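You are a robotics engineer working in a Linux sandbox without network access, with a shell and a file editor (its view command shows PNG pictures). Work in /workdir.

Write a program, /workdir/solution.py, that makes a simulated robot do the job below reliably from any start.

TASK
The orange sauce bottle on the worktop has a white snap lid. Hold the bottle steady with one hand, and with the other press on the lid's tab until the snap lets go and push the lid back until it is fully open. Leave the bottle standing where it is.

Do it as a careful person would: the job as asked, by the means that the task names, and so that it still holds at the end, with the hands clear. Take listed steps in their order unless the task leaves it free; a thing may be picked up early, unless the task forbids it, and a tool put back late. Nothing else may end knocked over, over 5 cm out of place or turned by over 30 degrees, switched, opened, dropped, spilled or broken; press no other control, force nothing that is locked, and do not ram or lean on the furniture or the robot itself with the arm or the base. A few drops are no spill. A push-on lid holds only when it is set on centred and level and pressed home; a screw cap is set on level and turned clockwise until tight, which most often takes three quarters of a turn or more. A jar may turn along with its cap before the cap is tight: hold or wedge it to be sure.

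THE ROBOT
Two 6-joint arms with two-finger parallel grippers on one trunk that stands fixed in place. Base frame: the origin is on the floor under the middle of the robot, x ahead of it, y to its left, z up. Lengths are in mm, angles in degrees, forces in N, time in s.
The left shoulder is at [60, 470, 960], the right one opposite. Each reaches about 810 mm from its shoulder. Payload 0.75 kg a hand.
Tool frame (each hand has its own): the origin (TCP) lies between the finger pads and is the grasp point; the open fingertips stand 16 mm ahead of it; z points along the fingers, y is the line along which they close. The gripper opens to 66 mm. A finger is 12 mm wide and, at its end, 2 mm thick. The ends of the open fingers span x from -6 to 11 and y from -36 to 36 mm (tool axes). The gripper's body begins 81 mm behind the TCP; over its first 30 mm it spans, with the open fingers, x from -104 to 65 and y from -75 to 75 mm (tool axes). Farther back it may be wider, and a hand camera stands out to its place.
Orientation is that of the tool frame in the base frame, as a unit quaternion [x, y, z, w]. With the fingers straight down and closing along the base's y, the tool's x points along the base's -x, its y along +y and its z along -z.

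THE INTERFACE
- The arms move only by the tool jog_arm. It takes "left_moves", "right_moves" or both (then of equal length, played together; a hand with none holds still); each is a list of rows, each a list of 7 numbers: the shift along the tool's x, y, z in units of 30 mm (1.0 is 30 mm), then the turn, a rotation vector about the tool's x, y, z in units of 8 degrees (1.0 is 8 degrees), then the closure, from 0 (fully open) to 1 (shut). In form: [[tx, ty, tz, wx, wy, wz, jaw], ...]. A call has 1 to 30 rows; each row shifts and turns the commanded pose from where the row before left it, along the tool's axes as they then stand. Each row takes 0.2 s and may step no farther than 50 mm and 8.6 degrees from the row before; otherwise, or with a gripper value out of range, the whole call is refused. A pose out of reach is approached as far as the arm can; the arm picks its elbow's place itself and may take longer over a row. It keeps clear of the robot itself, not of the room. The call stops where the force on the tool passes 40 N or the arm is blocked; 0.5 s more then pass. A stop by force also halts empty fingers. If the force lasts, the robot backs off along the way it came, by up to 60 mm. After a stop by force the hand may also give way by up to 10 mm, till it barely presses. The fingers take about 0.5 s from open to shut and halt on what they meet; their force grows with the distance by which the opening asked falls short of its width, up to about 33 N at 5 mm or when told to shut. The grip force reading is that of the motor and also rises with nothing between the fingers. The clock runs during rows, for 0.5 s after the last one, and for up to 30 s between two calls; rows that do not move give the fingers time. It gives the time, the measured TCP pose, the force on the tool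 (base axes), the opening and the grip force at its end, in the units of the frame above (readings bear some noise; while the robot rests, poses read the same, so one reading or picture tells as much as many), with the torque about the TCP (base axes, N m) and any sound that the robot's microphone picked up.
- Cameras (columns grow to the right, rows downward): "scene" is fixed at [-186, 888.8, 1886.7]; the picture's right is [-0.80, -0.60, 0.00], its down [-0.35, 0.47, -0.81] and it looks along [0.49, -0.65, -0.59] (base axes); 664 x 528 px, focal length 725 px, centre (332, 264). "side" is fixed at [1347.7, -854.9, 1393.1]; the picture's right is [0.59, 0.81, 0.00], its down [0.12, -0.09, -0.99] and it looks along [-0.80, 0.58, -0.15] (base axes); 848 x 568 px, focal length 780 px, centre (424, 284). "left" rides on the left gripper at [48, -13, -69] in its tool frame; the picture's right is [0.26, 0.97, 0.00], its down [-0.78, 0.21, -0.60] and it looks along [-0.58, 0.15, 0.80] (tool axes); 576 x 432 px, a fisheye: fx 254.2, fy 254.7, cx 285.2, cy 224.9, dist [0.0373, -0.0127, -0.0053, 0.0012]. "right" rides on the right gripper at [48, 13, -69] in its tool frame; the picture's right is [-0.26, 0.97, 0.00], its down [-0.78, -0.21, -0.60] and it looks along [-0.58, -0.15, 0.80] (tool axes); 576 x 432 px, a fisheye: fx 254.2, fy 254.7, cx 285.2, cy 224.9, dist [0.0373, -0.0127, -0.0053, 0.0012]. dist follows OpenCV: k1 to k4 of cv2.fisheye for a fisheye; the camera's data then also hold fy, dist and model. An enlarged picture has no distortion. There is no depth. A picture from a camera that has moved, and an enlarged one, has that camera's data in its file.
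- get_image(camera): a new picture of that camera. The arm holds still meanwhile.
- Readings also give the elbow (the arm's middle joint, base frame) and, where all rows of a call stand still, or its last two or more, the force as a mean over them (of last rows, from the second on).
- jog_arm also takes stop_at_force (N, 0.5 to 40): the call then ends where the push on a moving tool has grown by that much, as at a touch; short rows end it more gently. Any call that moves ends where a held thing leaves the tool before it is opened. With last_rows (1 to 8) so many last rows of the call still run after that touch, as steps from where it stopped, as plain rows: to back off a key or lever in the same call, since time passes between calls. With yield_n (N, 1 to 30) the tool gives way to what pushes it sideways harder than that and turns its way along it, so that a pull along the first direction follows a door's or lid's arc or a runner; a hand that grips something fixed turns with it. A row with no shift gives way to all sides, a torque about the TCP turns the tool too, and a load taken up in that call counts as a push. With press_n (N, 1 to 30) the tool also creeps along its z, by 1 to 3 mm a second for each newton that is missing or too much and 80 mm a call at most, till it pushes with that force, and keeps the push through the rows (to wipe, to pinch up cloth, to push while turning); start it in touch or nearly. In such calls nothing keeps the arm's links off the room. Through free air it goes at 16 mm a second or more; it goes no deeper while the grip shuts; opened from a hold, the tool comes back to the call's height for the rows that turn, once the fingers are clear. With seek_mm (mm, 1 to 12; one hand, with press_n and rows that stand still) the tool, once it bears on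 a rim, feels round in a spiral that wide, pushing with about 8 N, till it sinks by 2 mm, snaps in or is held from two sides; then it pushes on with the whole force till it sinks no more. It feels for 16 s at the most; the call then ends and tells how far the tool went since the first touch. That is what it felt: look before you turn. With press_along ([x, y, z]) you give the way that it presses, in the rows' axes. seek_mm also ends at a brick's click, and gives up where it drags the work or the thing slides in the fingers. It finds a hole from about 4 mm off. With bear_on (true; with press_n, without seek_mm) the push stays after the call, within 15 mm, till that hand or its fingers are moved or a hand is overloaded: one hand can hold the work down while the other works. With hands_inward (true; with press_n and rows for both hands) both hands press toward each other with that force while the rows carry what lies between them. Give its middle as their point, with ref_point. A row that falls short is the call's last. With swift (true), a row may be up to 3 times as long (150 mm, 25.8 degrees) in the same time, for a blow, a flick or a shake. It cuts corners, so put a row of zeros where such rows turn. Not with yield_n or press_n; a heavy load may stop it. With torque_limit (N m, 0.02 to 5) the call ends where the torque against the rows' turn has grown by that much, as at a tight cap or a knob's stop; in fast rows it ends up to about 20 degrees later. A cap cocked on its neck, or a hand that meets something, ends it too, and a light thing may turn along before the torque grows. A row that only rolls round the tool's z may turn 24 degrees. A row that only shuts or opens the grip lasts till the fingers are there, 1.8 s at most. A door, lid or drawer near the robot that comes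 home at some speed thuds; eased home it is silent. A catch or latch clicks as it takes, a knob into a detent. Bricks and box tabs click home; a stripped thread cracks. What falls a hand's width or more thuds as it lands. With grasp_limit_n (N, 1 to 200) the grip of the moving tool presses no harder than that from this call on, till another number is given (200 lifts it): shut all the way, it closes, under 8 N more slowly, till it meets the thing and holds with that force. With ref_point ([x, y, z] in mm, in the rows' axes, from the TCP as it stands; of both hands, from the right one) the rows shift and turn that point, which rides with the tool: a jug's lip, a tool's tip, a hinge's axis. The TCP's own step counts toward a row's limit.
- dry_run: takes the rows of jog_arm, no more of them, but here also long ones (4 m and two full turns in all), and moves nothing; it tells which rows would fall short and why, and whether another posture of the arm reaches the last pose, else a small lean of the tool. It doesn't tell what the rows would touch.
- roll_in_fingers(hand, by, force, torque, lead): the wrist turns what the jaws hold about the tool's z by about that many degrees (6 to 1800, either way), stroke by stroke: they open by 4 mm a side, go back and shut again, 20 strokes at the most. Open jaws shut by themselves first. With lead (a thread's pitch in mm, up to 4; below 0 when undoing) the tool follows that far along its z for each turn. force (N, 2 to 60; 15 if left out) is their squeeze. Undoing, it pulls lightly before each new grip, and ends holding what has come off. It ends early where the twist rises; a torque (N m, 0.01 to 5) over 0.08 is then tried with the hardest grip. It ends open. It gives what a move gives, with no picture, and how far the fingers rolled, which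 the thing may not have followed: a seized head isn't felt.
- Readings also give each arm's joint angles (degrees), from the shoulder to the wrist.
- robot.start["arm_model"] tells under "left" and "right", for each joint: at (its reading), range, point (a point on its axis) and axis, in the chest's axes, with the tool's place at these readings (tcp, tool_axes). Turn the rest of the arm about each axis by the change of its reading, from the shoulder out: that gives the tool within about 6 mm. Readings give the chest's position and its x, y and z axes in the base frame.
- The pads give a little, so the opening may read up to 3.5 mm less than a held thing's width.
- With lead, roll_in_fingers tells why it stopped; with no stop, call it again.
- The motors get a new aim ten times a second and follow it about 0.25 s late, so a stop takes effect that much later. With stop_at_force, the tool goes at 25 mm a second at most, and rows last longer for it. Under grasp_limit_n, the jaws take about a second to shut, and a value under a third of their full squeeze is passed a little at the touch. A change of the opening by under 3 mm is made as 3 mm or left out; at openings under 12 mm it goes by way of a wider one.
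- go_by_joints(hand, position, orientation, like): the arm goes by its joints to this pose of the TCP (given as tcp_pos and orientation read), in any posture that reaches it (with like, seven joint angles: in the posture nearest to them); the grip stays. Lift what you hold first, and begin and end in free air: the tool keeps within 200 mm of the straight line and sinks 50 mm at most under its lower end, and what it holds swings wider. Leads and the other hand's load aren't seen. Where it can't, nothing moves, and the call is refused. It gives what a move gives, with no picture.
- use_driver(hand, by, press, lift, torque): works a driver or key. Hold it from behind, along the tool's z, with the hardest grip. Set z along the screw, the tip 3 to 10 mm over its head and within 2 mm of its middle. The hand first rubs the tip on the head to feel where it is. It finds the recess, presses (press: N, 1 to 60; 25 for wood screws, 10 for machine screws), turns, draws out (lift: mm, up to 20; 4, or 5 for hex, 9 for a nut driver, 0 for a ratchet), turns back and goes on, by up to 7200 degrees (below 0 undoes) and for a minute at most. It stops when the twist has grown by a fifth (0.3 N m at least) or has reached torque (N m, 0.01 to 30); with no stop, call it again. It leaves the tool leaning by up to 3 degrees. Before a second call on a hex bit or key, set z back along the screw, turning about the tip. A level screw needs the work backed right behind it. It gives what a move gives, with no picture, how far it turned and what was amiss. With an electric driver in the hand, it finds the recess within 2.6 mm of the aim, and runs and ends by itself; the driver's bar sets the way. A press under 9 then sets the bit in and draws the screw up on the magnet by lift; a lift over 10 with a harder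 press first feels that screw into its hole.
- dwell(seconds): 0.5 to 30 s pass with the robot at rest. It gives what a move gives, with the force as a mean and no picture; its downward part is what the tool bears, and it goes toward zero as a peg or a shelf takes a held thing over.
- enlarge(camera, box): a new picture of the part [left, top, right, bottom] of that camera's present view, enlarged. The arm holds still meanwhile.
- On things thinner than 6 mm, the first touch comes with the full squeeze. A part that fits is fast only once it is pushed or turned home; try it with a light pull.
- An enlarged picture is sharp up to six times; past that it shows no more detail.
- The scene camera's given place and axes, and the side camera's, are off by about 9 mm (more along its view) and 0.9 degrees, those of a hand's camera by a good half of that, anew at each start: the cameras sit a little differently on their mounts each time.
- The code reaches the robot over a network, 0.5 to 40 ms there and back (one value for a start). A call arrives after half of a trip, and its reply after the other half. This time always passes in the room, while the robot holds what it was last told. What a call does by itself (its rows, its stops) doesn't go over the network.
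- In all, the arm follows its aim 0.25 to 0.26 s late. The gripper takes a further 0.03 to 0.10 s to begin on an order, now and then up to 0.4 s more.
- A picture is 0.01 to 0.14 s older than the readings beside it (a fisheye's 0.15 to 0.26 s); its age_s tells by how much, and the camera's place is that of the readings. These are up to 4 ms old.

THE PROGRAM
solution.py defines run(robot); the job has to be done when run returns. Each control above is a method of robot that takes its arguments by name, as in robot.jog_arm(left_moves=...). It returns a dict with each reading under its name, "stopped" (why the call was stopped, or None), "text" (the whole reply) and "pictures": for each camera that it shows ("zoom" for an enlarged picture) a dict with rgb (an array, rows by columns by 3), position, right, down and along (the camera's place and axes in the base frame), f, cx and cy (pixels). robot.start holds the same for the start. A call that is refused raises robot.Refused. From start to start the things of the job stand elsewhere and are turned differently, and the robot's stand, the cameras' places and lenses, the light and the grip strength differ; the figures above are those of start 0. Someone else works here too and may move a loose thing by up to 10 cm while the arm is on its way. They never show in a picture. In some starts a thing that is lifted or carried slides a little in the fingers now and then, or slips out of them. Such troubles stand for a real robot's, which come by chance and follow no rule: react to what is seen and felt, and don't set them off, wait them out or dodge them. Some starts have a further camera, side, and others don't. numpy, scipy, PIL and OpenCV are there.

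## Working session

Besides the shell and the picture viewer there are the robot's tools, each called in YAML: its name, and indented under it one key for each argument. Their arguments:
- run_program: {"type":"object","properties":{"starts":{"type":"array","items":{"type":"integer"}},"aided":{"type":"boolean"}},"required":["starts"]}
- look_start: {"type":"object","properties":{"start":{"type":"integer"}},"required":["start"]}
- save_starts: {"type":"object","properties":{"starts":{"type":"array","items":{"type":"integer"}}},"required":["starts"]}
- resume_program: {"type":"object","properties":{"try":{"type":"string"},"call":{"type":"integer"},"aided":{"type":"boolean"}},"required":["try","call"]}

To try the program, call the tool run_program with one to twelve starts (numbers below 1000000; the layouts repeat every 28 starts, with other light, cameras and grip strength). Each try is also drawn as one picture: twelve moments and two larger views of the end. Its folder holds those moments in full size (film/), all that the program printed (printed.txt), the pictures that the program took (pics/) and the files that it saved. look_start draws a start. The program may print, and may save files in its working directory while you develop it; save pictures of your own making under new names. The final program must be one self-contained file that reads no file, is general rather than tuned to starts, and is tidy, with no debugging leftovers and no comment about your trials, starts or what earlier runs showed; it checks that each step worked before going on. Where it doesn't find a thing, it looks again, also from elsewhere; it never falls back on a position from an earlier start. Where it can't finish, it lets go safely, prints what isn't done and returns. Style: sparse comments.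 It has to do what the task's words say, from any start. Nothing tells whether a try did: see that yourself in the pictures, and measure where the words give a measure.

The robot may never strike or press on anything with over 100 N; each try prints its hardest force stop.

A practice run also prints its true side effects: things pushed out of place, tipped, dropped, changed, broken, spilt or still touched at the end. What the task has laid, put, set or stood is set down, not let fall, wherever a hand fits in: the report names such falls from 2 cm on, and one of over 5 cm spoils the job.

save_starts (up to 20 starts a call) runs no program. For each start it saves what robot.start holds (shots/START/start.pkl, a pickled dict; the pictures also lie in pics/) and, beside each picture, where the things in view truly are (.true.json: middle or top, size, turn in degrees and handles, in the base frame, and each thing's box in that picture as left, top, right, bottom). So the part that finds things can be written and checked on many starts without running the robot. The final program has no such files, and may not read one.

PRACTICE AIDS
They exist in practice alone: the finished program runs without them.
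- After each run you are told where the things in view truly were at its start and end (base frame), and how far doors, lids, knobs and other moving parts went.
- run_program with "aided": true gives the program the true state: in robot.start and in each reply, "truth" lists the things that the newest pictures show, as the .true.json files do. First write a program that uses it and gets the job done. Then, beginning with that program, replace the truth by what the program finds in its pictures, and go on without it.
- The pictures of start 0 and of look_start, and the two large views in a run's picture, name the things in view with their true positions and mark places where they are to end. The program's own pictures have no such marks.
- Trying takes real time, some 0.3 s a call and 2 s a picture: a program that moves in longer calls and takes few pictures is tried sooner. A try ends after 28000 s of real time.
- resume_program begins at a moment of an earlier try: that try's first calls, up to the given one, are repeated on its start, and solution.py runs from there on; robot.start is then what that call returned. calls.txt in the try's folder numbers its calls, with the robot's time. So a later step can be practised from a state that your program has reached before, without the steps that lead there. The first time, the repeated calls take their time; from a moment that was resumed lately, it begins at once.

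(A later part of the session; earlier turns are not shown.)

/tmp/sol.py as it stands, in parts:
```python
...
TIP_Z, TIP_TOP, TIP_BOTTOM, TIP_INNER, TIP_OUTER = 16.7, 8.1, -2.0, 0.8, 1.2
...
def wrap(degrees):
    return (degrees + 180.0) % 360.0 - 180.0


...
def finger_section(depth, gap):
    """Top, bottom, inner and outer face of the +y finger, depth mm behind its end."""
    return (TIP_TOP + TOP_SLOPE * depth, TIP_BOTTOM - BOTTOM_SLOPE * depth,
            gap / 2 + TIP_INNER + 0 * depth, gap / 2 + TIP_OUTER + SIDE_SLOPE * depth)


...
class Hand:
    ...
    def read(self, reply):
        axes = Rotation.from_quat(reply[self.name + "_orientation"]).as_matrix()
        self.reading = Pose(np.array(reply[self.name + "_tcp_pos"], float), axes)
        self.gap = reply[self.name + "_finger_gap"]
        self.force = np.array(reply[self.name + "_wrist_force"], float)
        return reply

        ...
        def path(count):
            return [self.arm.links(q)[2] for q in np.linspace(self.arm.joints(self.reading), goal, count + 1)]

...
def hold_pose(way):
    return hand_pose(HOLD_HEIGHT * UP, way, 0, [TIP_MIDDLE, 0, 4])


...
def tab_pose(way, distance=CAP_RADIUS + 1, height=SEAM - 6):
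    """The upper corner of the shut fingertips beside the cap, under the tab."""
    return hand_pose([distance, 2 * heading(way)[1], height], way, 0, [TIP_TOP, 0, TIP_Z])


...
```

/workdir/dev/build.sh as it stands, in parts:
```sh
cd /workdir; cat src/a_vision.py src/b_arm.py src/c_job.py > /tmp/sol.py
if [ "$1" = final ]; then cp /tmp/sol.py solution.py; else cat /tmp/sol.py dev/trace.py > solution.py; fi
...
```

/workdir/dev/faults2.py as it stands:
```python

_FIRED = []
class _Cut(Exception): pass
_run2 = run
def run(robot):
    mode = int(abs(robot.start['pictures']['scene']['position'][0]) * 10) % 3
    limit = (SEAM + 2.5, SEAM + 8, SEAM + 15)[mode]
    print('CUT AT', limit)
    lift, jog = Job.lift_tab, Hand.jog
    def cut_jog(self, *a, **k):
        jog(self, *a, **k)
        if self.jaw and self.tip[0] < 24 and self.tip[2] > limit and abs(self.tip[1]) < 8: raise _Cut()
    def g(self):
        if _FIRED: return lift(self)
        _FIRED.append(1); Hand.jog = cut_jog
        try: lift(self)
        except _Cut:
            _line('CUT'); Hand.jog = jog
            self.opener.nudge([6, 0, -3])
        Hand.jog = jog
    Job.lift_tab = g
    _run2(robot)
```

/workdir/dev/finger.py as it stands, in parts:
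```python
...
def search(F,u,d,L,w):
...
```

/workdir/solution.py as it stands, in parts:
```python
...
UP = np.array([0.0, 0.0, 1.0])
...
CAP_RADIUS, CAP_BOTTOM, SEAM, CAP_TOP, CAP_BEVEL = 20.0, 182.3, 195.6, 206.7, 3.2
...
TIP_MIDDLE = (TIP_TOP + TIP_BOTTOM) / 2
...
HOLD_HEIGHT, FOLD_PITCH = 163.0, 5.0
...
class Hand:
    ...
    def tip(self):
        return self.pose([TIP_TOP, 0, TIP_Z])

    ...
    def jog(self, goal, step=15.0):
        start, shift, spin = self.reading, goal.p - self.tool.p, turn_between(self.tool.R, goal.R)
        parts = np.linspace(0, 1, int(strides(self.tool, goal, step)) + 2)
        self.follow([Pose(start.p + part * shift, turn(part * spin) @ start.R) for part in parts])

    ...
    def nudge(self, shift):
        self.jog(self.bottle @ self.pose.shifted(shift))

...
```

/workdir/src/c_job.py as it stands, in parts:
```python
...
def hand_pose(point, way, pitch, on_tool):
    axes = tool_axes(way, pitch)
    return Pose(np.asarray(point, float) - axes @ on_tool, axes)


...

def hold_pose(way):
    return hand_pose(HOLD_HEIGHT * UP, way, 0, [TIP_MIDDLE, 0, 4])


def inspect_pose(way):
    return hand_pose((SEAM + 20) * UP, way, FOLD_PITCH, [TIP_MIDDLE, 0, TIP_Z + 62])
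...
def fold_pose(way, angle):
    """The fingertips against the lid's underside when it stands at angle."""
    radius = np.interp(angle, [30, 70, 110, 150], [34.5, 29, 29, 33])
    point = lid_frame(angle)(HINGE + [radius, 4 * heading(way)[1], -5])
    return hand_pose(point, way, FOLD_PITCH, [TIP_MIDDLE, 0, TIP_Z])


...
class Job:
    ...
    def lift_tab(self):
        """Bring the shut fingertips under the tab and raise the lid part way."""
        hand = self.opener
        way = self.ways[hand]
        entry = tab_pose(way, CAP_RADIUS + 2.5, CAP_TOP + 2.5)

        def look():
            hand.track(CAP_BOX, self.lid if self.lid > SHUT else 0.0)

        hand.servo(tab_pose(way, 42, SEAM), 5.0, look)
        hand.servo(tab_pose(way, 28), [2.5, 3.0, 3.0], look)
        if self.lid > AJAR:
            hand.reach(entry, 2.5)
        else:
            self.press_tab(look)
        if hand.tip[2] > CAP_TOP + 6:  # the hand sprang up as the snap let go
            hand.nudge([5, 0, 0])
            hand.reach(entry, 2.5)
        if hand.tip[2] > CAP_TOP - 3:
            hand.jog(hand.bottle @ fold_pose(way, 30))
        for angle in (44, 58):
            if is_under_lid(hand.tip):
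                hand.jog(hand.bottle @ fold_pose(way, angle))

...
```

```bash
cd /workdir && for s in 56045 28030; do echo "=== $s"; awk '/CUT/{f=1} f' runs/042_start$s/trace.txt | cut -c1-170 | head -42; done
```

```text
=== 56045
[ 43  61.4] CUT
[ 44  62.8]   jog l tip [ 24.1   2.7 210.8] err [-2.2 -0.4  3.8] F [ 17.3 -10.9  -1.4] lag [ 0.3 -2.8 -0. ] B[596, 55, 1012] y-79 t1 L18.8
[ 45  64.3]   jog l tip [ 40.3   3.5 218.6] err [1.2 0.8 1.7] F [17.5 -9.9 -2.5] lag [ 0.1 -2.8 -0. ] B[596, 55, 1012] y-79 t1 L18.7
[ 46  66.5]   jog l tip [ 25.5 -57.4 227.3] err [-0.3 -1.8  1.2] F [16.6 -9.9 -1.3] lag [-0.2 -2.4 -0. ] B[596, 55, 1012] y-79 t1 L18.7
[ 47  68.2]   grip l tip [ 25.9 -57.3 226.2] F [10.1 -7.  -2.9] gap 65.8 B[596, 55, 1012] y-79 t1 L18.7
[ 48  68.2]  track q 0.70 0.75 moved [ 6.   2.6 -0.6] turn [0.  0.5 0.9]
[ 49  68.2]  lid 20.0 20.0 peak 0.66 margin 0.43
[ 49  68.2] == inspect seen 20.0 B[596, 55, 1012] y-79 t1 L18.7
[ 50  70.8]   grip l tip [ 19.5 -60.6 226.9] F [11.1 -6.5 -2.7] gap 0.0 B[596, 55, 1012] y-79 t1 L18.7
[ 51  72.9]   jog l tip [ 41.5   2.6 195.4] err [-0.5  0.7 -0.1] F [-13.2  10.2   0.2] lag [ 0.1 -0.3 -0.4] B[595, 55, 1012] y-79 t1 L18.7
[ 52  72.9]  track q 0.71 0.79 moved [-7.9 -0.8 -0.6] turn [-0.2 -1.3  0.1]
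[ 53  74.4]   jog l tip [ 40.7   2.9 198.5] err [-1.3  1.2  2.8] F [-13.8   8.5   1.3] lag [-0.2 -0.3 -0.2] B[595, 55, 1012] y-79 t1 L18.6
[ 54  74.4]  track q 0.70 0.75 moved [-0.4 -0.6  0.5] turn [-0.1 -0.  -0.4]
[ 55  76.1]   jog l tip [ 26.1   2.4 197.2] err [-1.9  0.7  7.3] F [-11.8   5.9   1.5] lag [-0.2 -0.3  0.1] B[595, 55, 1012] y-79 t1 L18.6
[ 56  77.5]   jog l tip [ 26.6   1.8 195.3] err [-1.4  0.1  5.4] F [ 1.4 -2.2  5. ] lag [-0.2 -0.3  0.7] B[595, 55, 1012] y-79 t1 L18.6
[ 57  78.8]   jog l tip [ 26.7   1.7 195.1] err [-1.3 -0.   5.2] F [11.8 -5.1  8. ] lag [ 0.2 -0.5  0.8] B[595, 55, 1012] y-79 t1 L18.6
[ 58  80.2]   jog l tip [ 27.3   0.2 194.5] err [-0.7 -1.4  4.6] F [17.5 -7.9 10.4] lag [ 0.3 -0.3 -0. ] B[595, 55, 1012] y-79 t1 L18.6
[ 59  80.2]  track q 0.65 0.75 moved [ 1.6 -1.2  0.6] turn [-0.1 -0.  -0.2]
[ 60  81.7]   jog l tip [ 26.5   2.9 194. ] err [5.3 1.  4.4] F [-12.5   6.9   3. ] lag [-0.4  0.4 -1.2] B[595, 55, 1012] y-79 t1 L18.6
[ 61  83.0]   jog l tip [ 25.5   4.9 194.3] err [4.3 3.  4.7] F [-17.2   8.    5.3] lag [-0.4  0.8 -0.8] B[596, 54, 1012] y-79 t1 L18.6
[ 62  84.4]   jog l tip [ 25.1   4.1 194.2] err [4.  2.3 4.5] F [-2.1 -4.4 13.8] lag [-0.4  1.1  0.1] B[596, 54, 1012] y-79 t1 L18.5
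[ 63  85.7]   jog l tip [ 25.    3.9 194.3] err [3.8 2.2 4.5] F [-1.6 -5.1 15.1] lag [-0.4  1.3  0.1] B[596, 54, 1012] y-79 t1 L18.5
[ 64  85.7]  track q 0.60 0.74 moved [-1.1  2.5 -0.1] turn [ 0.2 -0.3  0.4]
[ 65  87.2]   jog l tip [ 23.3   2.5 195. ] err [2.1 0.7 5.2] F [-23.6   7.8   9. ] lag [-0.4  1.5 -0.6] B[596, 54, 1012] y-79 t1 L18.5
[ 66  88.6]   jog l tip [ 22.4   2.8 194.6] err [1.3 1.1 4.9] F [-12.8   2.8  14.1] lag [-0.4  1.8  0.3] B[597, 53, 1012] y-79 t1 L18.5
[ 67  89.9]   jog l tip [ 22.4   2.8 194.7] err [1.3 1.1 5. ] F [-10.4  -3.1  17.3] lag [-0.4  2.   0.6] B[597, 53, 1012] y-79 t1 L18.5
[ 68  91.3]   jog l tip [ 22.6   2.7 194.5] err [1.5 0.9 4.8] F [-10.4  -3.8  18.8] lag [-0.4  2.   0.8] B[596, 53, 1012] y-79 t1 L18.5
[ 68  91.3] TROUBLE in press_tab the left hand rests on something
[ 68  91.3] TROUBLE in lift_tab the left hand rests on something
[ 68  91.3] TROUBLE in open_lid the left hand rests on something
[ 68  91.3] TROUBLE in attempt the left hand rests on something
[ 69  92.6]   jog l tip [ 23.9 -10.3 189.6] err [-13.3 -13.   -4.6] F [16.1 -8.1  1.1] lag [ 0.4 -2.2 -0. ] B[596, 55, 1012] y-79 t0 L18.5
[ 70  94.6]   jog l tip [ 23.2 -55.9 219.2] err [-2.6 -0.4 -6.6] F [16.1 -8.5 -2.4] lag [-0.  -2.8 -0. ] B[596, 54, 1012] y-79 t0 L18.4
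[ 71  96.8]   jog l tip [ 33.7 -77.7 285.8] err [-1.4 -2.1  1.1] F [ 1.1 -1.4 -8.5] lag [-0.1 -2.6 -0.9] B[596, 54, 1012] y-79 t0 L18.4
[ 72  98.5]   grip l tip [ 33.9 -78.3 287.5] F [ 1.6 -0.8 -5.6] gap 66.0 B[596, 54, 1012] y-79 t0 L18.4
[ 77 103.3]   ease_off r tip [-13.  -13.1 168.2] F [-11.9 -13.8   0.3] gap 47.8 B[599, 57, 1012] y-80 t2 L18.3
[ 78 104.6]   grip r tip [-12.4 -14.8 169.5] F [-11.5 -12.3   2.2] gap 65.8 B[597, 55, 1012] y-80 t0 L18.3
[ 79 106.2]   jog r tip [ -0.4   0.2 176. ] err [0.2 0.6 3.1] F [18.4 17.9 -3.8] lag [-0.3 -2.6 -0. ] B[596, 55, 1012] y-80 t0 L18.3
[ 80 107.7]   jog r tip [ 12.8  13.1 178.2] err [0.7 0.6 5. ] F [18.1 15.8 -2.8] lag [-0.3 -2.5 -0. ] B[596, 55, 1012] y-80 t0 L18.3
[ 81 109.4]   jog r tip [ 33.7  33.8 177.2] err [0.5 0.  4. ] F [16.3 15.5 -2.9] lag [-0.2 -2.7 -0. ] B[596, 55, 1012] y-80 t0 L18.3
[ 82 112.1]   jog r tip [ 60.4  59.6 289.8] err [ 2.1 -0.   4.9] F [ 1.8  1.2 -7.3] lag [-0.2 -2.2 -0.7] B[596, 55, 1012] y-80 t0 L18.3
[ 82 112.1]   grip r tip [ 60.4  59.6 289.8] F [ 1.8  1.2 -7.3] gap 65.8 B[596, 55, 1012] y-80 t0 L18.3
=== 28030
[ 43  57.8] CUT
[ 44  59.1]   jog r tip [ 18.3   4.3 226.9] err [-4.3  0.4 14.1] F [-23.8  -6.   -3.3] lag [-0.4  0.9 -0.9] B[493, -143, 1012] y100 t2 L36.2
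[ 45  60.6]   jog r tip [ 33.5   5.7 232.6] err [ 0.2  1.4 -0.3] F [-27.5  -6.   -6.3] lag [-0.4 -0.3 -1.2] B[493, -143, 1012] y100 t2 L36.2
[ 46  62.8]   jog r tip [  8.6 -59.2 223. ] err [ 0.3  1.7 -3.2] F [26.9  4.7  2.4] lag [-0.4 -2.7 -0. ] B[493, -143, 1012] y100 t2 L36.1
[ 47  64.5]   grip r tip [  7.5 -59.8 222.6] F [12.7  3.2 -2.5] gap 66.1 B[493, -143, 1012] y100 t2 L36.1
[ 48  64.5]  track q 0.69 0.97 moved [ 1.4 -0.4  3.1] turn [0.2 0.9 0.8]
[ 49  64.5]  lid 38.0 38.0 peak 0.67 margin 0.51
[ 49  64.5] == inspect seen 38.0 B[493, -143, 1012] y100 t2 L36.1
[ 50  66.7]   grip r tip [  4.6 -59.4 220.3] F [ 9.4  2.  -4.1] gap 0.0 B[493, -143, 1012] y100 t2 L36.1
[ 51  69.0]   jog r tip [ 40.    4.7 194.4] err [-1.8  2.7 -1.1] F [-26.6  -8.1  -3. ] lag [ 0.1 -0.3 -0.3] B[493, -143, 1012] y100 t2 L36.1
[ 52  69.0]  track q 0.00 0.97 moved [-0.7  1.3 -3.8] turn [-0.8  1.7 -0.8]
[ 53  70.6]   jog r tip [ 29.9   2.4 190.8] err [1.8 0.5 1.1] F [28.   7.  -0.6] lag [-0.2 -3.  -0. ] B[493, -143, 1012] y100 t2 L36.1
[ 54  70.6]  track q 0.00 0.93 moved [-1.3 -0.4 -0. ] turn [ 0.3  0.7 -0.2]
[ 55  72.0]   jog r tip [ 28.1   3.7 190. ] err [0.1 1.7 0.5] F [27.8  5.2 -0.2] lag [-0.1 -3.1 -0. ] B[493, -143, 1012] y100 t2 L36.1
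[ 56  72.0]  track q 0.00 0.98 moved [ 0.2 -0.   0.2] turn [ 0.4  0.2 -0.4]
[ 57  73.7]   jog r tip [ 21.7   3.6 208.6] err [-0.9  1.5 -0.5] F [27.   5.4 -1. ] lag [-0.3 -2.7 -0. ] B[493, -143, 1012] y100 t2 L36.1
[ 58  75.0]   jog r tip [ 17.3   2.7 208.6] err [ 4.7 -1.7 -6.9] F [33.9  5.7 -2.6] lag [ 0.4 -3.5 -0. ] B[491, -144, 1012] y100 t2 L36.0
[ 58  75.0] == lift_tab  B[491, -144, 1012] y100 t2 L36.0
[ 59  76.5]   jog r tip [ 31.5   3.4 215.3] err [-0.7  0.7  0.7] F [-23.5  -5.4  -4.1] lag [-0.2 -0.3 -0.4] B[493, -143, 1012] y100 t1 L36.0
[ 60  78.6]   jog r tip [  8.3 -58.6 225.2] err [ 0.1  2.3 -0.9] F [26.   4.8  1.2] lag [-0.4 -2.5 -0. ] B[493, -143, 1012] y100 t1 L36.0
[ 61  80.3]   grip r tip [  7.4 -59.1 225.8] F [11.9  2.4 -2.2] gap 66.1 B[493, -143, 1012] y100 t1 L36.0
[ 62  80.3]  track q 0.69 0.97 moved [ 2.6 -1.7  4.6] turn [ 0.2 -2.6  1.5]
[ 63  80.3]  lid 38.0 38.0 peak 0.68 margin 0.51
[ 63  80.3] == inspect seen 38.0 B[493, -143, 1012] y100 t1 L36.0
[ 64  82.6]   grip r tip [  3.6 -57.7 221.7] F [10.9  1.8 -1.8] gap 0.0 B[493, -143, 1012] y100 t1 L36.0
[ 65  84.9]   jog r tip [ 40.1   5.7 195.6] err [-1.6  3.8  0. ] F [-26.8  -8.4  -2.7] lag [ 0.1 -0.3 -0.3] B[493, -143, 1012] y100 t1 L36.0
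[ 66  84.9]  track q 0.00 0.97 moved [-0.4  1.6 -4.1] turn [-0.9  1.8 -0.7]
[ 67  86.5]   jog r tip [ 28.5   2.5 190.4] err [0.5 0.4 0.9] F [27.7  6.  -0.2] lag [-0.2 -2.6 -0. ] B[493, -143, 1012] y100 t1 L36.0
[ 68  86.5]  track q 0.00 0.93 moved [-1.2 -0.5  0.2] turn [ 0.3  0.8 -0.2]
[ 69  88.1]   jog r tip [ 22.8   2.8 209.4] err [0.3 0.7 0.3] F [23.6  5.4 -0.6] lag [-0.  -2.5 -0. ] B[493, -143, 1012] y100 t1 L35.9
[ 70  89.4]   jog r tip [ 11.4   4.9 219.2] err [-1.   0.6  3.5] F [26.1  6.9  1.2] lag [ 0.1 -2.1 -0. ] B[493, -143, 1012] y100 t1 L40.1
[ 71  90.7]   jog r tip [  6.4   5.2 224.4] err [-0.4  0.7  2.9] F [25.9  5.8  1.8] lag [ 0.1 -2.3 -0. ] B[493, -143, 1012] y100 t1 L51.6
[ 72  92.0]   jog r tip [ -0.9   4.8 227. ] err [-1.4  0.3  1.2] F [24.6  7.3  1.3] lag [-0.2 -2.1 -0. ] B[493, -143, 1012] y100 t1 L65.2
[ 72  92.0] == lift_tab  B[493, -143, 1012] y100 t1 L65.2
[ 73  93.5]   jog r tip [ 12.    4.5 238.4] err [-1.9 -0.3  5.4] F [-23.4  -5.3  -4.6] lag [-0.2 -0.3 -0.9] B[493, -143, 1012] y100 t1 L65.5
[ 74  95.6]   jog r tip [  9.  -60.3 222.9] err [ 0.7  0.5 -3.1] F [25.4  5.8  2.4] lag [-0.2 -2.6 -0. ] B[493, -143, 1012] y100 t1 L65.5
[ 75  97.3]   grip r tip [  7.5 -60.8 223.1] F [11.8  2.4 -3.1] gap 66.1 B[493, -143, 1012] y100 t1 L65.5
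[ 76  97.3]  track q 0.67 1.00 moved [ 2.6 -1.3  5.2] turn [ 0.7 -2.5  0.7]
[ 77  97.3]  lid 66.0 66.0 peak 0.43 margin 0.35
[ 77  97.3] == inspect seen 66.0 B[493, -143, 1012] y100 t1 L65.5
[ 78  99.8]   grip r tip [  5.5 -59.7 218.4] F [ 6.5  0.7 -3.6] gap 0.0 B[493, -143, 1012] y100 t1 L65.5
[ 79 101.8]   jog r tip [ 19.5   6.4 225.3] err [-2.1  2.   1.4] F [-21.9  -6.2  -4.4] lag [ 0.1 -0.3 -1. ] B[493, -142, 1012] y100 t1 L65.5
```

```bash
cd /workdir && for s in 56022 56012 56021; do echo "=== $s"; awk '/CUT/{f=1} f' runs/042_start$s/trace.txt | cut -c1-170 | head -26; done; echo; grep -n "B\[" runs/042_start56002/trace.txt | sed 's/.*\(B\[.*\)/\1/' | uniq -c | head -50
```

```text
=== 56022
[ 58  74.2] CUT
[ 59  75.5]   jog r tip [ 16.2   2.1 230.5] err [-2.3 -1.1  5.4] F [14.1 12.8 -1.3] lag [-0.3 -3.6 -0. ] B[455, 5, 1012] y-14 t0 L36.1
[ 60  77.0]   jog r tip [ 32.2   2.4 236.4] err [ 0.9  0.2 -0.2] F [12.3 12.9 -1.9] lag [-0.3 -3.6 -0. ] B[455, 5, 1012] y-14 t0 L36.1
[ 61  78.7]   jog r tip [ 59.7  -9.  229.1] err [-1.1 -0.3  2.9] F [12.8 10.2 -2.7] lag [-0.4 -3.6 -0. ] B[455, 5, 1012] y-14 t0 L36.1
[ 62  81.3]   grip r tip [ 59.9  -9.1 228.8] F [-1.8 -1.7 -2. ] gap 65.5 B[455, 5, 1012] y-14 t0 L36.1
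[ 63  81.3]  track q 0.62 0.91 moved [1.5 3.7 2.6] turn [ 0.7 -0.3  0.1]
[ 64  81.3]  lid 38.0 38.0 peak 0.57 margin 0.33
[ 64  81.3] == inspect seen 38.0 B[455, 5, 1012] y-14 t0 L36.1
[ 65  83.6]   grip r tip [ 58.2 -13.3 226.2] F [-2.5 -3.5 -2.3] gap 0.0 B[455, 5, 1012] y-14 t0 L36.0
[ 66  85.3]   jog r tip [ 41.    2.8 179.5] err [ -0.7   2.3 -15.5] F [-2.3 -0.8  5. ] lag [-0.4 -0.2 -0. ] B[455, 5, 1012] y-14 t0 L36.0
[ 67  86.8]   jog r tip [ 42.6   0.7 194. ] err [ 0.6  0.4 -1.7] F [ 3.2  3.  -6.9] lag [-0.1 -2.4 -1. ] B[455, 5, 1012] y-14 t0 L36.0
[ 68  86.8]  track q 0.00 0.97 moved [-2.3 -4.4 -2.2] turn [-0.1 -0.2 -0.2]
[ 69  88.5]   jog r tip [ 25.4  -1.1 192.7] err [-2.6 -1.2  3. ] F [-10.4 -11.3  -0.2] lag [ 0.1 -0.2 -0.3] B[455, 5, 1012] y-14 t0 L36.0
[ 70  89.8]   jog r tip [ 25.7   0.6 192. ] err [-2.3  0.3  2.4] F [13.7 11.9 -4.5] lag [-0.3 -2.3  0.6] B[455, 5, 1012] y-14 t0 L36.0
[ 71  89.8]  track q 0.00 0.96 moved [ 0.6 -0.1 -0.6] turn [ 0.1 -0.  -0.4]
[ 72  91.4]   jog r tip [ 19.    1.7 215.4] err [-3.6  1.5  5.9] F [ 2.3 -0.3 -9.4] lag [ 0.1 -2.7  0.4] B[455, 5, 1012] y-14 t0 L36.0
[ 73  92.8]   jog r tip [ 20.6   0.5 216.9] err [-2.   0.3  7.4] F [12.2 12.8 -3.7] lag [-0.2 -2.7  0.8] B[455, 5, 1012] y-14 t0 L36.0
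[ 74  94.1]   jog r tip [ 22.8   1.8 211.9] err [0.3 1.6 2.6] F [5.4 6.7 2.5] lag [-0.1 -1.6 -0. ] B[455, 4, 1012] y-14 t0 L36.0
[ 75  95.4]   jog r tip [ 22.1   0.5 208.6] err [-0.4  0.1 -0.7] F [-0.3 -0.7  3.3] lag [ 0.1 -0.7 -0.1] B[455, 4, 1012] y-14 t0 L36.0
[ 76  97.0]   jog r tip [ 14.2   2.5 208. ] err [ 2.3  1.7 -7.2] F [-2.2 -7.7 -9.8] lag [ 0.4 -2.4 -1.5] B[456, 5, 1012] y-14 t1 L35.9
[ 76  97.0] == lift_tab  B[456, 5, 1012] y-14 t1 L35.9
[ 77  98.5]   jog r tip [ 29.1   4.2 209.6] err [-0.   1.7 -4.3] F [11.8 12.1 -2.3] lag [ 0.1 -2.8 -0. ] B[455, 5, 1012] y-14 t0 L35.9
[ 78 100.2]   jog r tip [ 61.5  -6.9 228.2] err [0.8 1.5 2.1] F [11.2 12.7 -1.3] lag [-0.2 -2.6 -0. ] B[455, 5, 1012] y-14 t0 L35.9
[ 79 102.4]   grip r tip [ 61.6  -6.5 228.5] F [1.  0.6 1.3] gap 65.9 B[455, 5, 1012] y-14 t0 L35.9
[ 80 102.4]  track q 0.65 0.98 moved [1.7 4.1 2.8] turn [0.  0.2 0.5]
[ 81 102.4]  lid 38.0 38.0 peak 0.54 margin 0.32
=== 56012
[ 38  53.5] CUT
[ 39  54.8]   jog l tip [ 23.2  -2.1 212.4] err [-3.3 -0.5  6.9] F [-25.4  14.4  -4. ] lag [-0.4 -0.4 -0.6] B[511, -33, 1012] y117 t0 L21.5
[ 40  56.3]   jog l tip [ 37.6  -1.9 219.7] err [-0.7  0.3  1.2] F [-27.9  13.9  -3.8] lag [-0.4 -0.4 -1.6] B[511, -33, 1012] y117 t0 L21.5
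[ 41  58.3]   jog l tip [ 31.7  52.6 218.8] err [ 1.7 -0.8 -7.1] F [ 24.4 -13.8   1. ] lag [-0.3 -3.7 -0. ] B[511, -33, 1012] y117 t0 L21.5
[ 42  59.6]   jog l tip [ 27.4  54.2 226. ] err [-2.4  0.6  0.1] F [ 25.9 -11.8   1.3] lag [ 0.  -3.6 -0. ] B[511, -33, 1012] y117 t0 L21.5
[ 43  61.3]   grip l tip [ 27.1  54.2 226.3] F [15.6 -7.8 -1.8] gap 66.0 B[511, -33, 1012] y117 t0 L21.4
[ 44  61.3]  track q 0.68 1.00 moved [0.3 2.1 2.9] turn [-0.4 -0.   0. ]
[ 45  61.3]  lid 24.0 24.0 peak 0.80 margin 0.51
[ 45  61.3] == inspect seen 24.0 B[511, -33, 1012] y117 t0 L21.4
[ 46  63.6]   grip l tip [ 26.5  52.1 224.3] F [20.  -9.5  1.5] gap 0.0 B[511, -33, 1012] y117 t0 L21.4
[ 47  65.7]   jog l tip [ 41.2  -4.  188.2] err [-0.9 -2.2 -7.3] F [-13.8   8.8  -0.1] lag [ 0.1 -0.4 -1.6] B[511, -33, 1012] y117 t0 L21.4
[ 48  67.1]   jog l tip [ 43.6  -2.5 198.6] err [ 1.6 -0.7  3. ] F [10.5 -7.6 -3.1] lag [-0.1 -3.3 -0.4] B[511, -33, 1012] y117 t0 L21.4
[ 49  67.1]  track q 0.10 0.91 moved [ 0.3 -2.2 -2. ] turn [-0.8  2.1  0.6]
[ 50  68.5]   jog l tip [ 40.9  -1.6 193.2] err [-1.   0.1 -2.3] F [ 28.8 -15.6   0.4] lag [ 0.1 -3.6 -0. ] B[511, -33, 1012] y117 t0 L21.4
[ 51  68.5]  track q 0.15 0.86 moved [-3.2 -1.  -1. ] turn [-0.5  0.3 -0.6]
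[ 52  70.2]   jog l tip [ 27.5  -3.2 187.6] err [-0.6 -1.4 -2. ] F [ 30.1 -15.5  -0.7] lag [ 0.1 -3.8 -0. ] B[511, -33, 1012] y117 t0 L21.4
[ 53  70.2]  track q 0.15 0.85 moved [-0.5  0.5  1.7] turn [-0.4  0.1 -0.2]
[ 54  71.6]   jog l tip [ 29.6  -3.  188.4] err [ 1.5 -1.2 -1.2] F [ 23.9 -16.3  -2.1] lag [-0.1 -4.1  0.2] B[511, -33, 1012] y117 t0 L21.3
[ 55  71.6]  track q 0.15 0.84 moved [0.3 0.2 0.5] turn [-0.3  0.1  0. ]
[ 56  73.3]   jog l tip [ 22.2  -1.5 212.1] err [-0.3  0.2  2.9] F [ 2.4 -1.4 -6.9] lag [ 0.2 -4.1 -0.3] B[511, -33, 1012] y117 t0 L21.3
[ 57  74.6]   jog l tip [ 21.3  -1.6 213.1] err [-1.1  0.1  3.8] F [ 26.1 -15.2   0.9] lag [ 0.1 -3.8  0.3] B[511, -33, 1012] y117 t0 L21.3
[ 58  76.1]   jog l tip [ 22.4  -1.6 211.7] err [-0.2  0.2  2.5] F [14.7 -7.9  2.3] lag [-0.2 -2.6  0.5] B[511, -33, 1012] y117 t0 L21.3
[ 59  77.4]   jog l tip [ 22.1  -3.3 210.1] err [ 9.7  0.6 -5.4] F [ 6.1  0.9 -6.7] lag [ 0.4 -4.1  0.3] B[511, -33, 1012] y117 t0 L21.3
[ 59  77.4] == lift_tab  B[511, -33, 1012] y117 t0 L21.3
[ 60  78.9]   jog l tip [ 35.5  -8.1 210.5] err [-1.6 -4.8 -5.6] F [-26.9  14.9  -2.5] lag [-0.4 -0.4 -0.1] B[511, -33, 1012] y117 t0 L24.5
[ 61  81.0]   jog l tip [ 28.8  53.8 225.6] err [-1.2  0.3 -0.3] F [ 24.5 -13.6   0.8] lag [-0.4 -2.3 -0. ] B[511, -33, 1012] y117 t0 L24.4
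=== 56021
[ 42  56.2] CUT
[ 43  57.6]   jog r tip [ 29.9  -4.7 213.5] err [ 2.4 -1.2  1.6] F [12.  13.8 -0.3] lag [-0.4 -1.4 -0. ] B[408, 33, 1012] y-19 t0 L18.8
[ 44  59.1]   jog r tip [ 47.   -5.5 227.4] err [ 2.  -0.8  7.7] F [11.7 13.4 -0.7] lag [-0.4 -1.3 -0. ] B[408, 33, 1012] y-19 t0 L18.7
[ 45  60.7]   jog r tip [ 64.2  -1.2 234.3] err [ 2.7 -1.8  7.9] F [ 2.4  1.6 -9.2] lag [-0.3 -1.3 -1. ] B[409, 33, 1012] y-19 t0 L18.7
[ 46  62.0]   jog r tip [ 63.1  -2.9 231.9] err [ 1.7 -3.5  5.7] F [-8.7 -9.9 -4.6] lag [-0.1  0.6 -1.1] B[409, 33, 1012] y-19 t0 L18.7
[ 47  63.7]   grip r tip [ 62.8  -3.  231.4] F [-7.  -9.2 -4.5] gap 66.0 B[409, 33, 1012] y-19 t0 L18.7
[ 48  63.7]  track q 0.60 1.00 moved [0.1 1.3 0.4] turn [0.1 0.5 0.3]
[ 49  63.7]  lid 20.0 20.0 peak 0.92 margin 0.54
[ 49  63.7] == inspect seen 20.0 B[409, 33, 1012] y-19 t0 L18.7
[ 50  66.2]   grip r tip [ 62.4  -4.6 231.8] F [-6.2 -9.2 -2.9] gap 0.0 B[409, 33, 1012] y-19 t0 L18.7
[ 51  67.9]   jog r tip [ 42.8  -1.4 194.6] err [ 0.9 -1.4 -0.9] F [1.8 1.2 7.9] lag [ 0.1 -0.2 -0. ] B[409, 33, 1012] y-19 t0 L18.7
[ 52  67.9]  track q 0.55 0.97 moved [-2.5 -1.9 -0.7] turn [ 1.9 -0.4 -0.5]
[ 53  69.6]   jog r tip [ 29.3   0.1 186.2] err [ 1.3  0.  -3.3] F [ -9.6 -11.2   0.2] lag [ 0.1 -0.2 -1.4] B[409, 33, 1012] y-19 t0 L18.6
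[ 54  70.9]   jog r tip [ 27.6  -0.2 189.2] err [-0.4 -0.2 -0.4] F [-10.8  -9.4   0.1] lag [-0.1 -0.3 -1.3] B[409, 33, 1012] y-19 t0 L18.6
[ 55  70.9]  track q 0.45 0.99 moved [ 0.5 -0.3  0.1] turn [ 0.3 -0.2  0.2]
[ 56  72.4]   jog r tip [ 21.9   0.6 187.7] err [ 0.9  0.5 -2. ] F [-10.6 -12.5   0.8] lag [ 0.2 -0.2 -1.6] B[409, 33, 1012] y-19 t0 L18.6
[ 57  72.4]  track q 0.40 0.99 moved [-0.6  0.4  0.4] turn [ 0.1 -0.1 -0. ]
[ 58  73.9]   jog r tip [ 21.1  -0.8 194. ] err [ 0.5 -1.1 -0.3] F [-0.7 -0.7 -9.9] lag [ 0.1 -2.  -1.6] B[409, 33, 1012] y-19 t0 L18.6
[ 59  73.9]  track q 0.25 0.97 moved [ 0.3 -0.6  1.2] turn [ 0.2 -0.6 -0.5]
[ 60  75.3]   jog r tip [ 21.5  -0.2 201. ] err [ 1.5 -0.5  0.6] F [ 1.2 -1.9 -9.8] lag [-0.1 -1.9 -1.6] B[409, 33, 1012] y-19 t0 L18.6
[ 61  76.6]   jog r tip [ 20.8  -2.7 210.2] err [ 0.1 -2.5  3.2] F [ -0.4  -1.1 -10.1] lag [-0.2 -1.8 -1.6] B[409, 33, 1012] y-19 t0 L19.8
[ 61  76.6] == press_tab  B[409, 33, 1012] y-19 t0 L19.8
[ 62  78.0]   jog r tip [ 14.   -4.1 225.1] err [ 1.9 -3.7  9.3] F [-0.9 -3.7 -8. ] lag [ 0.1 -1.5 -1.6] B[409, 33, 1012] y-19 t0 L39.9
[ 62  78.0] == lift_tab  B[409, 33, 1012] y-19 t0 L39.9
[ 63  79.5]   jog r tip [ 30.7  -4.9 228.4] err [ 1.8 -0.9 -2.5] F [11.1 14.9 -0.7] lag [-0.3 -1.8 -0. ] B[409, 33, 1012] y-19 t0 L39.9
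[ 64  81.2]   jog r tip [ 62.   -0.1 229.5] err [ 0.6 -0.8  3.3] F [10.8 14.2 -0.8] lag [-0.3 -1.8 -0. ] B[409, 33, 1012] y-19 t0 L39.9

     17 B[494, -146, 1012] y100 t0 L-0.0
      1 B[492, -149, 1012] y100 t1 L-0.0
      2 B[490, -149, 1013] y101 t3 L-0.0
     10 B[489, -149, 1013] y101 t3 L-0.0
      1 B[489, -149, 1013] y101 t3 L0.8
      1 B[489, -149, 1013] y101 t3 L14.8
      1 B[489, -149, 1013] y101 t3 L27.4
      3 B[489, -149, 1013] y101 t3 L29.4
      7 B[489, -149, 1013] y101 t3 L29.3
      2 B[489, -149, 1013] y101 t3 L29.2
      1 B[489, -149, 1013] y101 t3 L40.5
      1 B[488, -149, 1013] y101 t3 L58.5
      2 B[488, -149, 1013] y101 t3 L64.6
      1 B[488, -149, 1013] y101 t3 L64.7
      7 B[489, -149, 1013] y101 t3 L64.7
      1 B[489, -149, 1013] y101 t3 L72.0
      1 B[489, -149, 1013] y101 t3 L82.9
      1 B[489, -149, 1013] y101 t3 L96.1
      1 B[489, -149, 1013] y101 t3 L114.0
      1 B[489, -149, 1013] y101 t3 L125.9
      1 B[489, -149, 1013] y101 t3 L138.0
      1 B[489, -149, 1013] y101 t3 L150.0
      1 B[488, -149, 1013] y101 t3 L150.0
      1 B[488, -150, 1013] y101 t3 L150.0
      1 B[487, -150, 1013] y101 t2 L150.0
      2 B[486, -150, 1013] y101 t2 L150.0
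      1 B[488, -150, 1013] y101 t3 L150.0
      4 B[488, -149, 1013] y101 t3 L150.0
      1 B[489, -150, 1013] y101 t2 L150.0
     19 B[488, -154, 1012] y101 t0 L150.0
```

```bash
cd /workdir && cat > dev/t28.py <<'E'
import sys,glob,re,numpy as np
sys.path.insert(0,'/tmp')
from sol import *
from scipy.spatial import cKDTree
def wedge(gap):
    P=[]
    for d in np.arange(0,60,1.0):
        t,b,i,o=finger_section(np.array(d),gap)
        for x in np.linspace(b,t,12):
            for y in np.linspace(i,o,max(2,int(o-i))):
                P+= [[x,y,TIP_Z-d],[x,-y,TIP_Z-d]]
    return np.array(P,float)
W0,W1=wedge(0),wedge(46)
seen={}
for f in sorted(glob.glob('runs/0[24]*/trace.txt')):
    s=int(re.search(r'start(\d+)',f).group(1)); T=open(f).read()
    m=re.search(r'take_position (\w+) psi (-?\d+) hold (-?\d+)',T)
    if m: seen.setdefault(s%28,[]).append((m.group(1),int(m.group(2)),int(m.group(3))))
for l in sorted(seen):
    o,psi,h=seen[l][-1]
    A=tab_pose(wrap(psi+180))(W0); A2=tab_pose(wrap(psi+180),28)(W0); B=hold_pose(h)(W1)
    t=cKDTree(B[:,:2]); c=[]
    for X in (A,A2):
        idx=t.query_ball_point(X[:,:2],1.5)
        c.append(min([x[2]-B[i,2].max() for x,i in zip(X,idx) if i] or [99]))
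    print(l,sorted(set(seen[l]))[:6],'clear',np.round(c,1))
E
python3 dev/t28.py; grep -n "== take_hold" runs/0[24]*_start{17,45,1417,28045,56017,56045}/trace.txt 2>/dev/null | cut -c1-170; sed -n 18,45p runs/042_start56045/trace.txt | cut -c1-160
```

```text
0 [('left', -8, -84)] clear [6.8 8.6]
1 [('left', 8, -54)] clear [10. 99.]
2 [('right', -82, -51), ('right', -82, -50), ('right', -81, -51), ('right', -78, -51)] clear [99 99]
3 [('right', 0, 68), ('right', 4, 67)] clear [ 8.9 10.6]
4 [('left', 16, -50), ('left', 16, -49), ('left', 20, -27)] clear [10. 99.]
5 [('left', -22, -91), ('left', -21, -87)] clear [6.9 8. ]
6 [('right', -27, 33), ('right', -23, 33)] clear [99 99]
7 [('right', -20, 43)] clear [99 99]
8 [('left', 51, 28), ('left', 54, 32), ('left', 58, 28), ('left', 58, 32), ('left', 66, 32)] clear [99 99]
10 [('right', -38, -32)] clear [99 99]
11 [('left', 34, -28)] clear [99 99]
12 [('left', 60, 32), ('left', 62, 33), ('left', 63, 33), ('left', 64, 33), ('left', 67, 34), ('left', 68, 33)] clear [99 99]
13 [('right', 19, 87), ('right', 19, 89), ('right', 20, 87)] clear [6.9 8. ]
14 [('right', -22, 44), ('right', -18, 44)] clear [99 99]
15 [('left', 2, -68), ('left', 2, -67)] clear [ 8.7 10.6]
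16 [('right', -33, 33), ('right', -32, 36)] clear [99 99]
17 [('left', -65, -135), ('left', -65, -134), ('left', -65, -130), ('left', -64, -135), ('left', -64, -134)] clear [0.9 0.3]
18 [('right', -43, -36)] clear [99 99]
19 [('right', 21, 83), ('right', 22, 83), ('right', 25, 84)] clear [7.6 8.6]
20 [('left', 23, -33), ('left', 23, -32)] clear [99 99]
21 [('right', -1, 39), ('right', 0, 39), ('right', 0, 43)] clear [99 99]
22 [('right', -13, 40), ('right', -8, 36), ('right', -8, 40), ('right', -8, 41), ('right', -8, 44)] clear [99 99]
23 [('left', -1, -61)] clear [ 9.5 11.2]
24 [('left', 5, -62), ('left', 9, -58)] clear [ 9.5 11.5]
25 [('left', -15, -62), ('left', -11, -66)] clear [ 9.3 10.8]
26 [('left', 58, 71), ('left', 62, 45), ('right', -62, -49)] clear [99 99]
27 [('left', 4, -45), ('left', 4, -40), ('left', 8, -44)] clear [99 99]
runs/020_start45/trace.txt:20:[ 21  24.5] == take_hold gap 48.8 [  3.4   3.3 161. ]  LNone
runs/020_start45/trace.txt:233:[220 229.4] == take_hold gap 48.9 [  3.1   3.3 160.4]  LNone
runs/020_start45/trace.txt:375:[329 339.4] == take_hold gap 46.5 [  3.    4.3 160.7]  LNone
runs/021_start45/trace.txt:25:[ 26  42.1] == take_hold gap 47.8 [  3.8   4.1 162. ]  LNone
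runs/027_start1417/trace.txt:35:[ 42  91.0] == take_hold gap 51.0 [  2.5   2.6 158.4] B[597, 54, 1012] y-79 t1 L-0.0
runs/041_start28045/trace.txt:25:[ 26  41.0] == take_hold gap 48.3 [  3.3   3.  161.2] B[597, 54, 1012] y-79 t1 L-0.0
runs/042_start56017/trace.txt:25:[ 26  42.1] == take_hold gap 47.0 [  1.9   2.1 163.5] B[598, 55, 1012] y-79 t1 L-0.0
runs/042_start56045/trace.txt:22:[ 23  40.0] == take_hold gap 48.0 [  2.1   1.9 162.2] B[596, 55, 1012] y-79 t1 L-0.0
runs/042_start56045/trace.txt:106:[101 132.4] == take_hold gap 47.3 [  2.3   2.4 162.2] B[596, 55, 1012] y-80 t0 L18.3
[ 20  36.1]  track q 0.77 0.79 moved [-0.7  2.2 -1.6] turn [ 0.2 -0.1 -0.3]
[ 21  37.8]   grip r tip [ -6.7 -12.7 169.2] F [-2.  -3.9  3.5] gap 48.2 B[598, 56, 1012] y-79 t0 L-0.0
[ 22  40.0]   bear_down r tip [ -3.8 -11.7 171.7] F [ 4.1  3.4 16.2] gap 48.0 B[596, 55, 1012] y-79 t1 L-0.0
[ 23  40.0]  track q 0.63 0.85 moved [ 3.8 -0.6  1.2] turn [ 0.1 -0.8 -0.5]
[ 23  40.0] == take_hold gap 48.0 [  2.1   1.9 162.2] B[596, 55, 1012] y-79 t1 L-0.0
[ 24  40.0]  track q 0.73 0.63 moved [ 3.6 -1.6  1.6] turn [ 0.2 -0.8  0.4]
[ 25  42.4]   jog l tip [ 26.3 -55.  231. ] err [0.3 0.6 4.8] F [-3.   0.4  2.5] lag [-0.3 -0.2 -0. ] B[596, 55, 1012] y-79 t1 L-0.0
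[ 25  42.4]   grip l tip [ 26.3 -55.  231. ] F [-3.   0.4  2.5] gap 66.0 B[596, 55, 1012] y-79 t1 L-0.0
[ 26  42.4]  track q 0.71 0.69 moved [-2.5 -0.5  0.5] turn [-0.1 -0.3  0.5]
[ 27  42.4]  lid 2.0 2.0 peak 0.53 margin 0.53
[ 27  42.4] == inspect seen 2.0 B[596, 55, 1012] y-79 t1 L-0.0
[ 28  44.8]   grip l tip [ 28.  -54.6 229.8] F [-2.3 -0.4  1.8] gap 0.0 B[596, 55, 1012] y-79 t1 L-0.0
[ 29  46.9]   jog l tip [ 42.4   3.4 198.1] err [0.5 1.6 2.5] F [-12.8  10.1  -1. ] lag [ 0.1 -0.3 -0.4] B[596, 55, 1012] y-79 t1 L-0.0
[ 30  46.9]  track q 0.90 0.74 moved [-6.4 -1.9  1.1] turn [-0.3 -0.3 -0.4]
[ 31  48.4]   jog l tip [ 41.4   2.  198.3] err [-0.7  0.2  2.6] F [-14.3   6.9   1.1] lag [-0.2 -0.3 -0.5] B[596, 55, 1012] y-79 t1 L-0.0
[ 32  48.4]  track q 0.75 0.73 moved [-0.1 -0.4 -0.2] turn [ 0.1 -0.2 -0.1]
[ 33  50.1]   jog l tip [ 26.7   2.  193.5] err [-1.3  0.3  3.8] F [-16.    7.    1.7] lag [-0.2 -0.3 -0.4] B[596, 55, 1012] y-79 t1 L-0.0
[ 34  51.5]   jog l tip [ 27.4   2.3 193.1] err [-0.6  0.5  3.4] F [ 1.8 -3.1  5. ] lag [-0.2 -0.4  0.4] B[596, 55, 1012] y-79 t1 L-0.0
[ 35  52.9]   jog l tip [ 27.6   2.2 192.4] err [-0.4  0.5  2.7] F [10.7 -5.1  5.2] lag [ 0.1 -1.   0.8] B[596, 55, 1012] y-79 t1 L-0.0
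[ 36  52.9]  track q 0.80 0.72 moved [ 0.6  0.  -0.1] turn [ 0.1 -0.1  0. ]
[ 37  54.4]   jog l tip [ 21.    2.8 194.5] err [-0.1  0.9  4.8] F [-14.9   9.5  -1.7] lag [-0.2 -0.3 -0.2] B[596, 55, 1012] y-79 t1 L-0.0
[ 38  55.7]   jog l tip [ 19.8   2.5 193.4] err [-1.3  0.7  3.7] F [-1.3 -0.8  4.6] lag [-0.1 -0.4  0.7] B[596, 55, 1012] y-79 t1 L-0.0
[ 39  57.1]   jog l tip [ 19.7   1.3 192.5] err [-1.3 -0.4  2.8] F [15.4 -8.1 -0.4] lag [ 0.2 -2.2  0.8] B[596, 55, 1012] y-79 t1 L-0.0
[ 40  58.5]   jog l tip [ 20.1   1.1 192.4] err [-0.8 -0.7  2.7] F [14.  -7.9  1.9] lag [ 0.3 -1.7  0.8] B[596, 55, 1012] y-79 t1 L-0.0
[ 41  58.5]  track q 0.10 0.69 moved [ 0.7 -0.1 -0.1] turn [ 0.1  0.1 -0.1]
[ 42  60.0]   jog l tip [ 20.2   3.2 197. ] err [-0.4  1.9 -0.2] F [-1.1  2.2 -9.3] lag [ 0.2 -2.9 -0.2] B[596, 55, 1012] y-79 t1 L0.4
[ 43  61.4]   jog l tip [ 20.3   3.2 210. ] err [-0.1  0.3  6.7] F [-0.3  1.  -8.8] lag [-0.  -2.8 -0.3] B[596, 55, 1012] y-79 t1 L17.1
[ 43  61.4] CUT
```

```bash
cd /workdir && python3 - <<'E'
p='src/c_job.py'; s=open(p).read()
s=s.replace('''def hold_pose(way):
    return hand_pose(HOLD_HEIGHT * UP, way, 0, [TIP_MIDDLE, 0, 4])
''','''def hold_pose(way):
    """On the bottle's shoulder; lower when coming from the tab's side, where the other hand passes above."""
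    height = np.interp(abs(way), [80, 130], [HOLD_HEIGHT, HOLD_HEIGHT - 5])
    return hand_pose(height * UP, way, 0, [TIP_MIDDLE, 0, 4])
''')
s=s.replace('''            hand.jog(hand.bottle @ fold_pose(way, 30))
''','''            hand.jog(hand.bottle @ fold_pose(way, 30))
            if hand.tip[2] < CAP_TOP + 4:  # it sagged against the collar
                hand.nudge([0, 0, 6])
''')
open(p,'w').write(s)
E
sed -n '/def lift_tab/,/def press_tab/p' src/c_job.py; sh dev/build.sh; python3 dev/t28.py | grep -E "^(17|13|0|5|19) "; cat dev/faults2.py >> solution.py; python3 -m py_compile solution.py; rm -rf __pycache__
```

```text
    def lift_tab(self):
        """Bring the shut fingertips under the tab and raise the lid part way."""
        hand = self.opener
        way = self.ways[hand]
        entry = tab_pose(way, CAP_RADIUS + 2.5, CAP_TOP + 2.5)

        def look():
            hand.track(CAP_BOX, self.lid if self.lid > SHUT else 0.0)

        hand.servo(tab_pose(way, 42, SEAM), 5.0, look)
        hand.servo(tab_pose(way, 28), [2.5, 3.0, 3.0], look)
        if self.lid > AJAR:
            hand.reach(entry, 2.5)
        else:
            self.press_tab(look)
        if hand.tip[2] > CAP_TOP + 6:  # the hand sprang up as the snap let go
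            hand.nudge([5, 0, 0])
            hand.reach(entry, 2.5)
        if hand.tip[2] > CAP_TOP - 3:
            hand.jog(hand.bottle @ fold_pose(way, 30))
            if hand.tip[2] < CAP_TOP + 4:  # it sagged against the collar
                hand.nudge([0, 0, 6])
        for angle in (44, 58):
            if is_under_lid(hand.tip):
                hand.jog(hand.bottle @ fold_pose(way, angle))

    def press_tab(self, look):
0 [('left', -8, -84)] clear [7.2 9. ]
5 [('left', -22, -91), ('left', -21, -87)] clear [7.6 8.7]
13 [('right', 19, 87), ('right', 19, 89), ('right', 20, 87)] clear [7.6 8.7]
17 [('left', -65, -135), ('left', -65, -134), ('left', -65, -130), ('left', -64, -135), ('left', -64, -134)] clear [5.9 5.3]
19 [('right', 21, 83), ('right', 22, 83), ('right', 25, 84)] clear [8. 9.]
```

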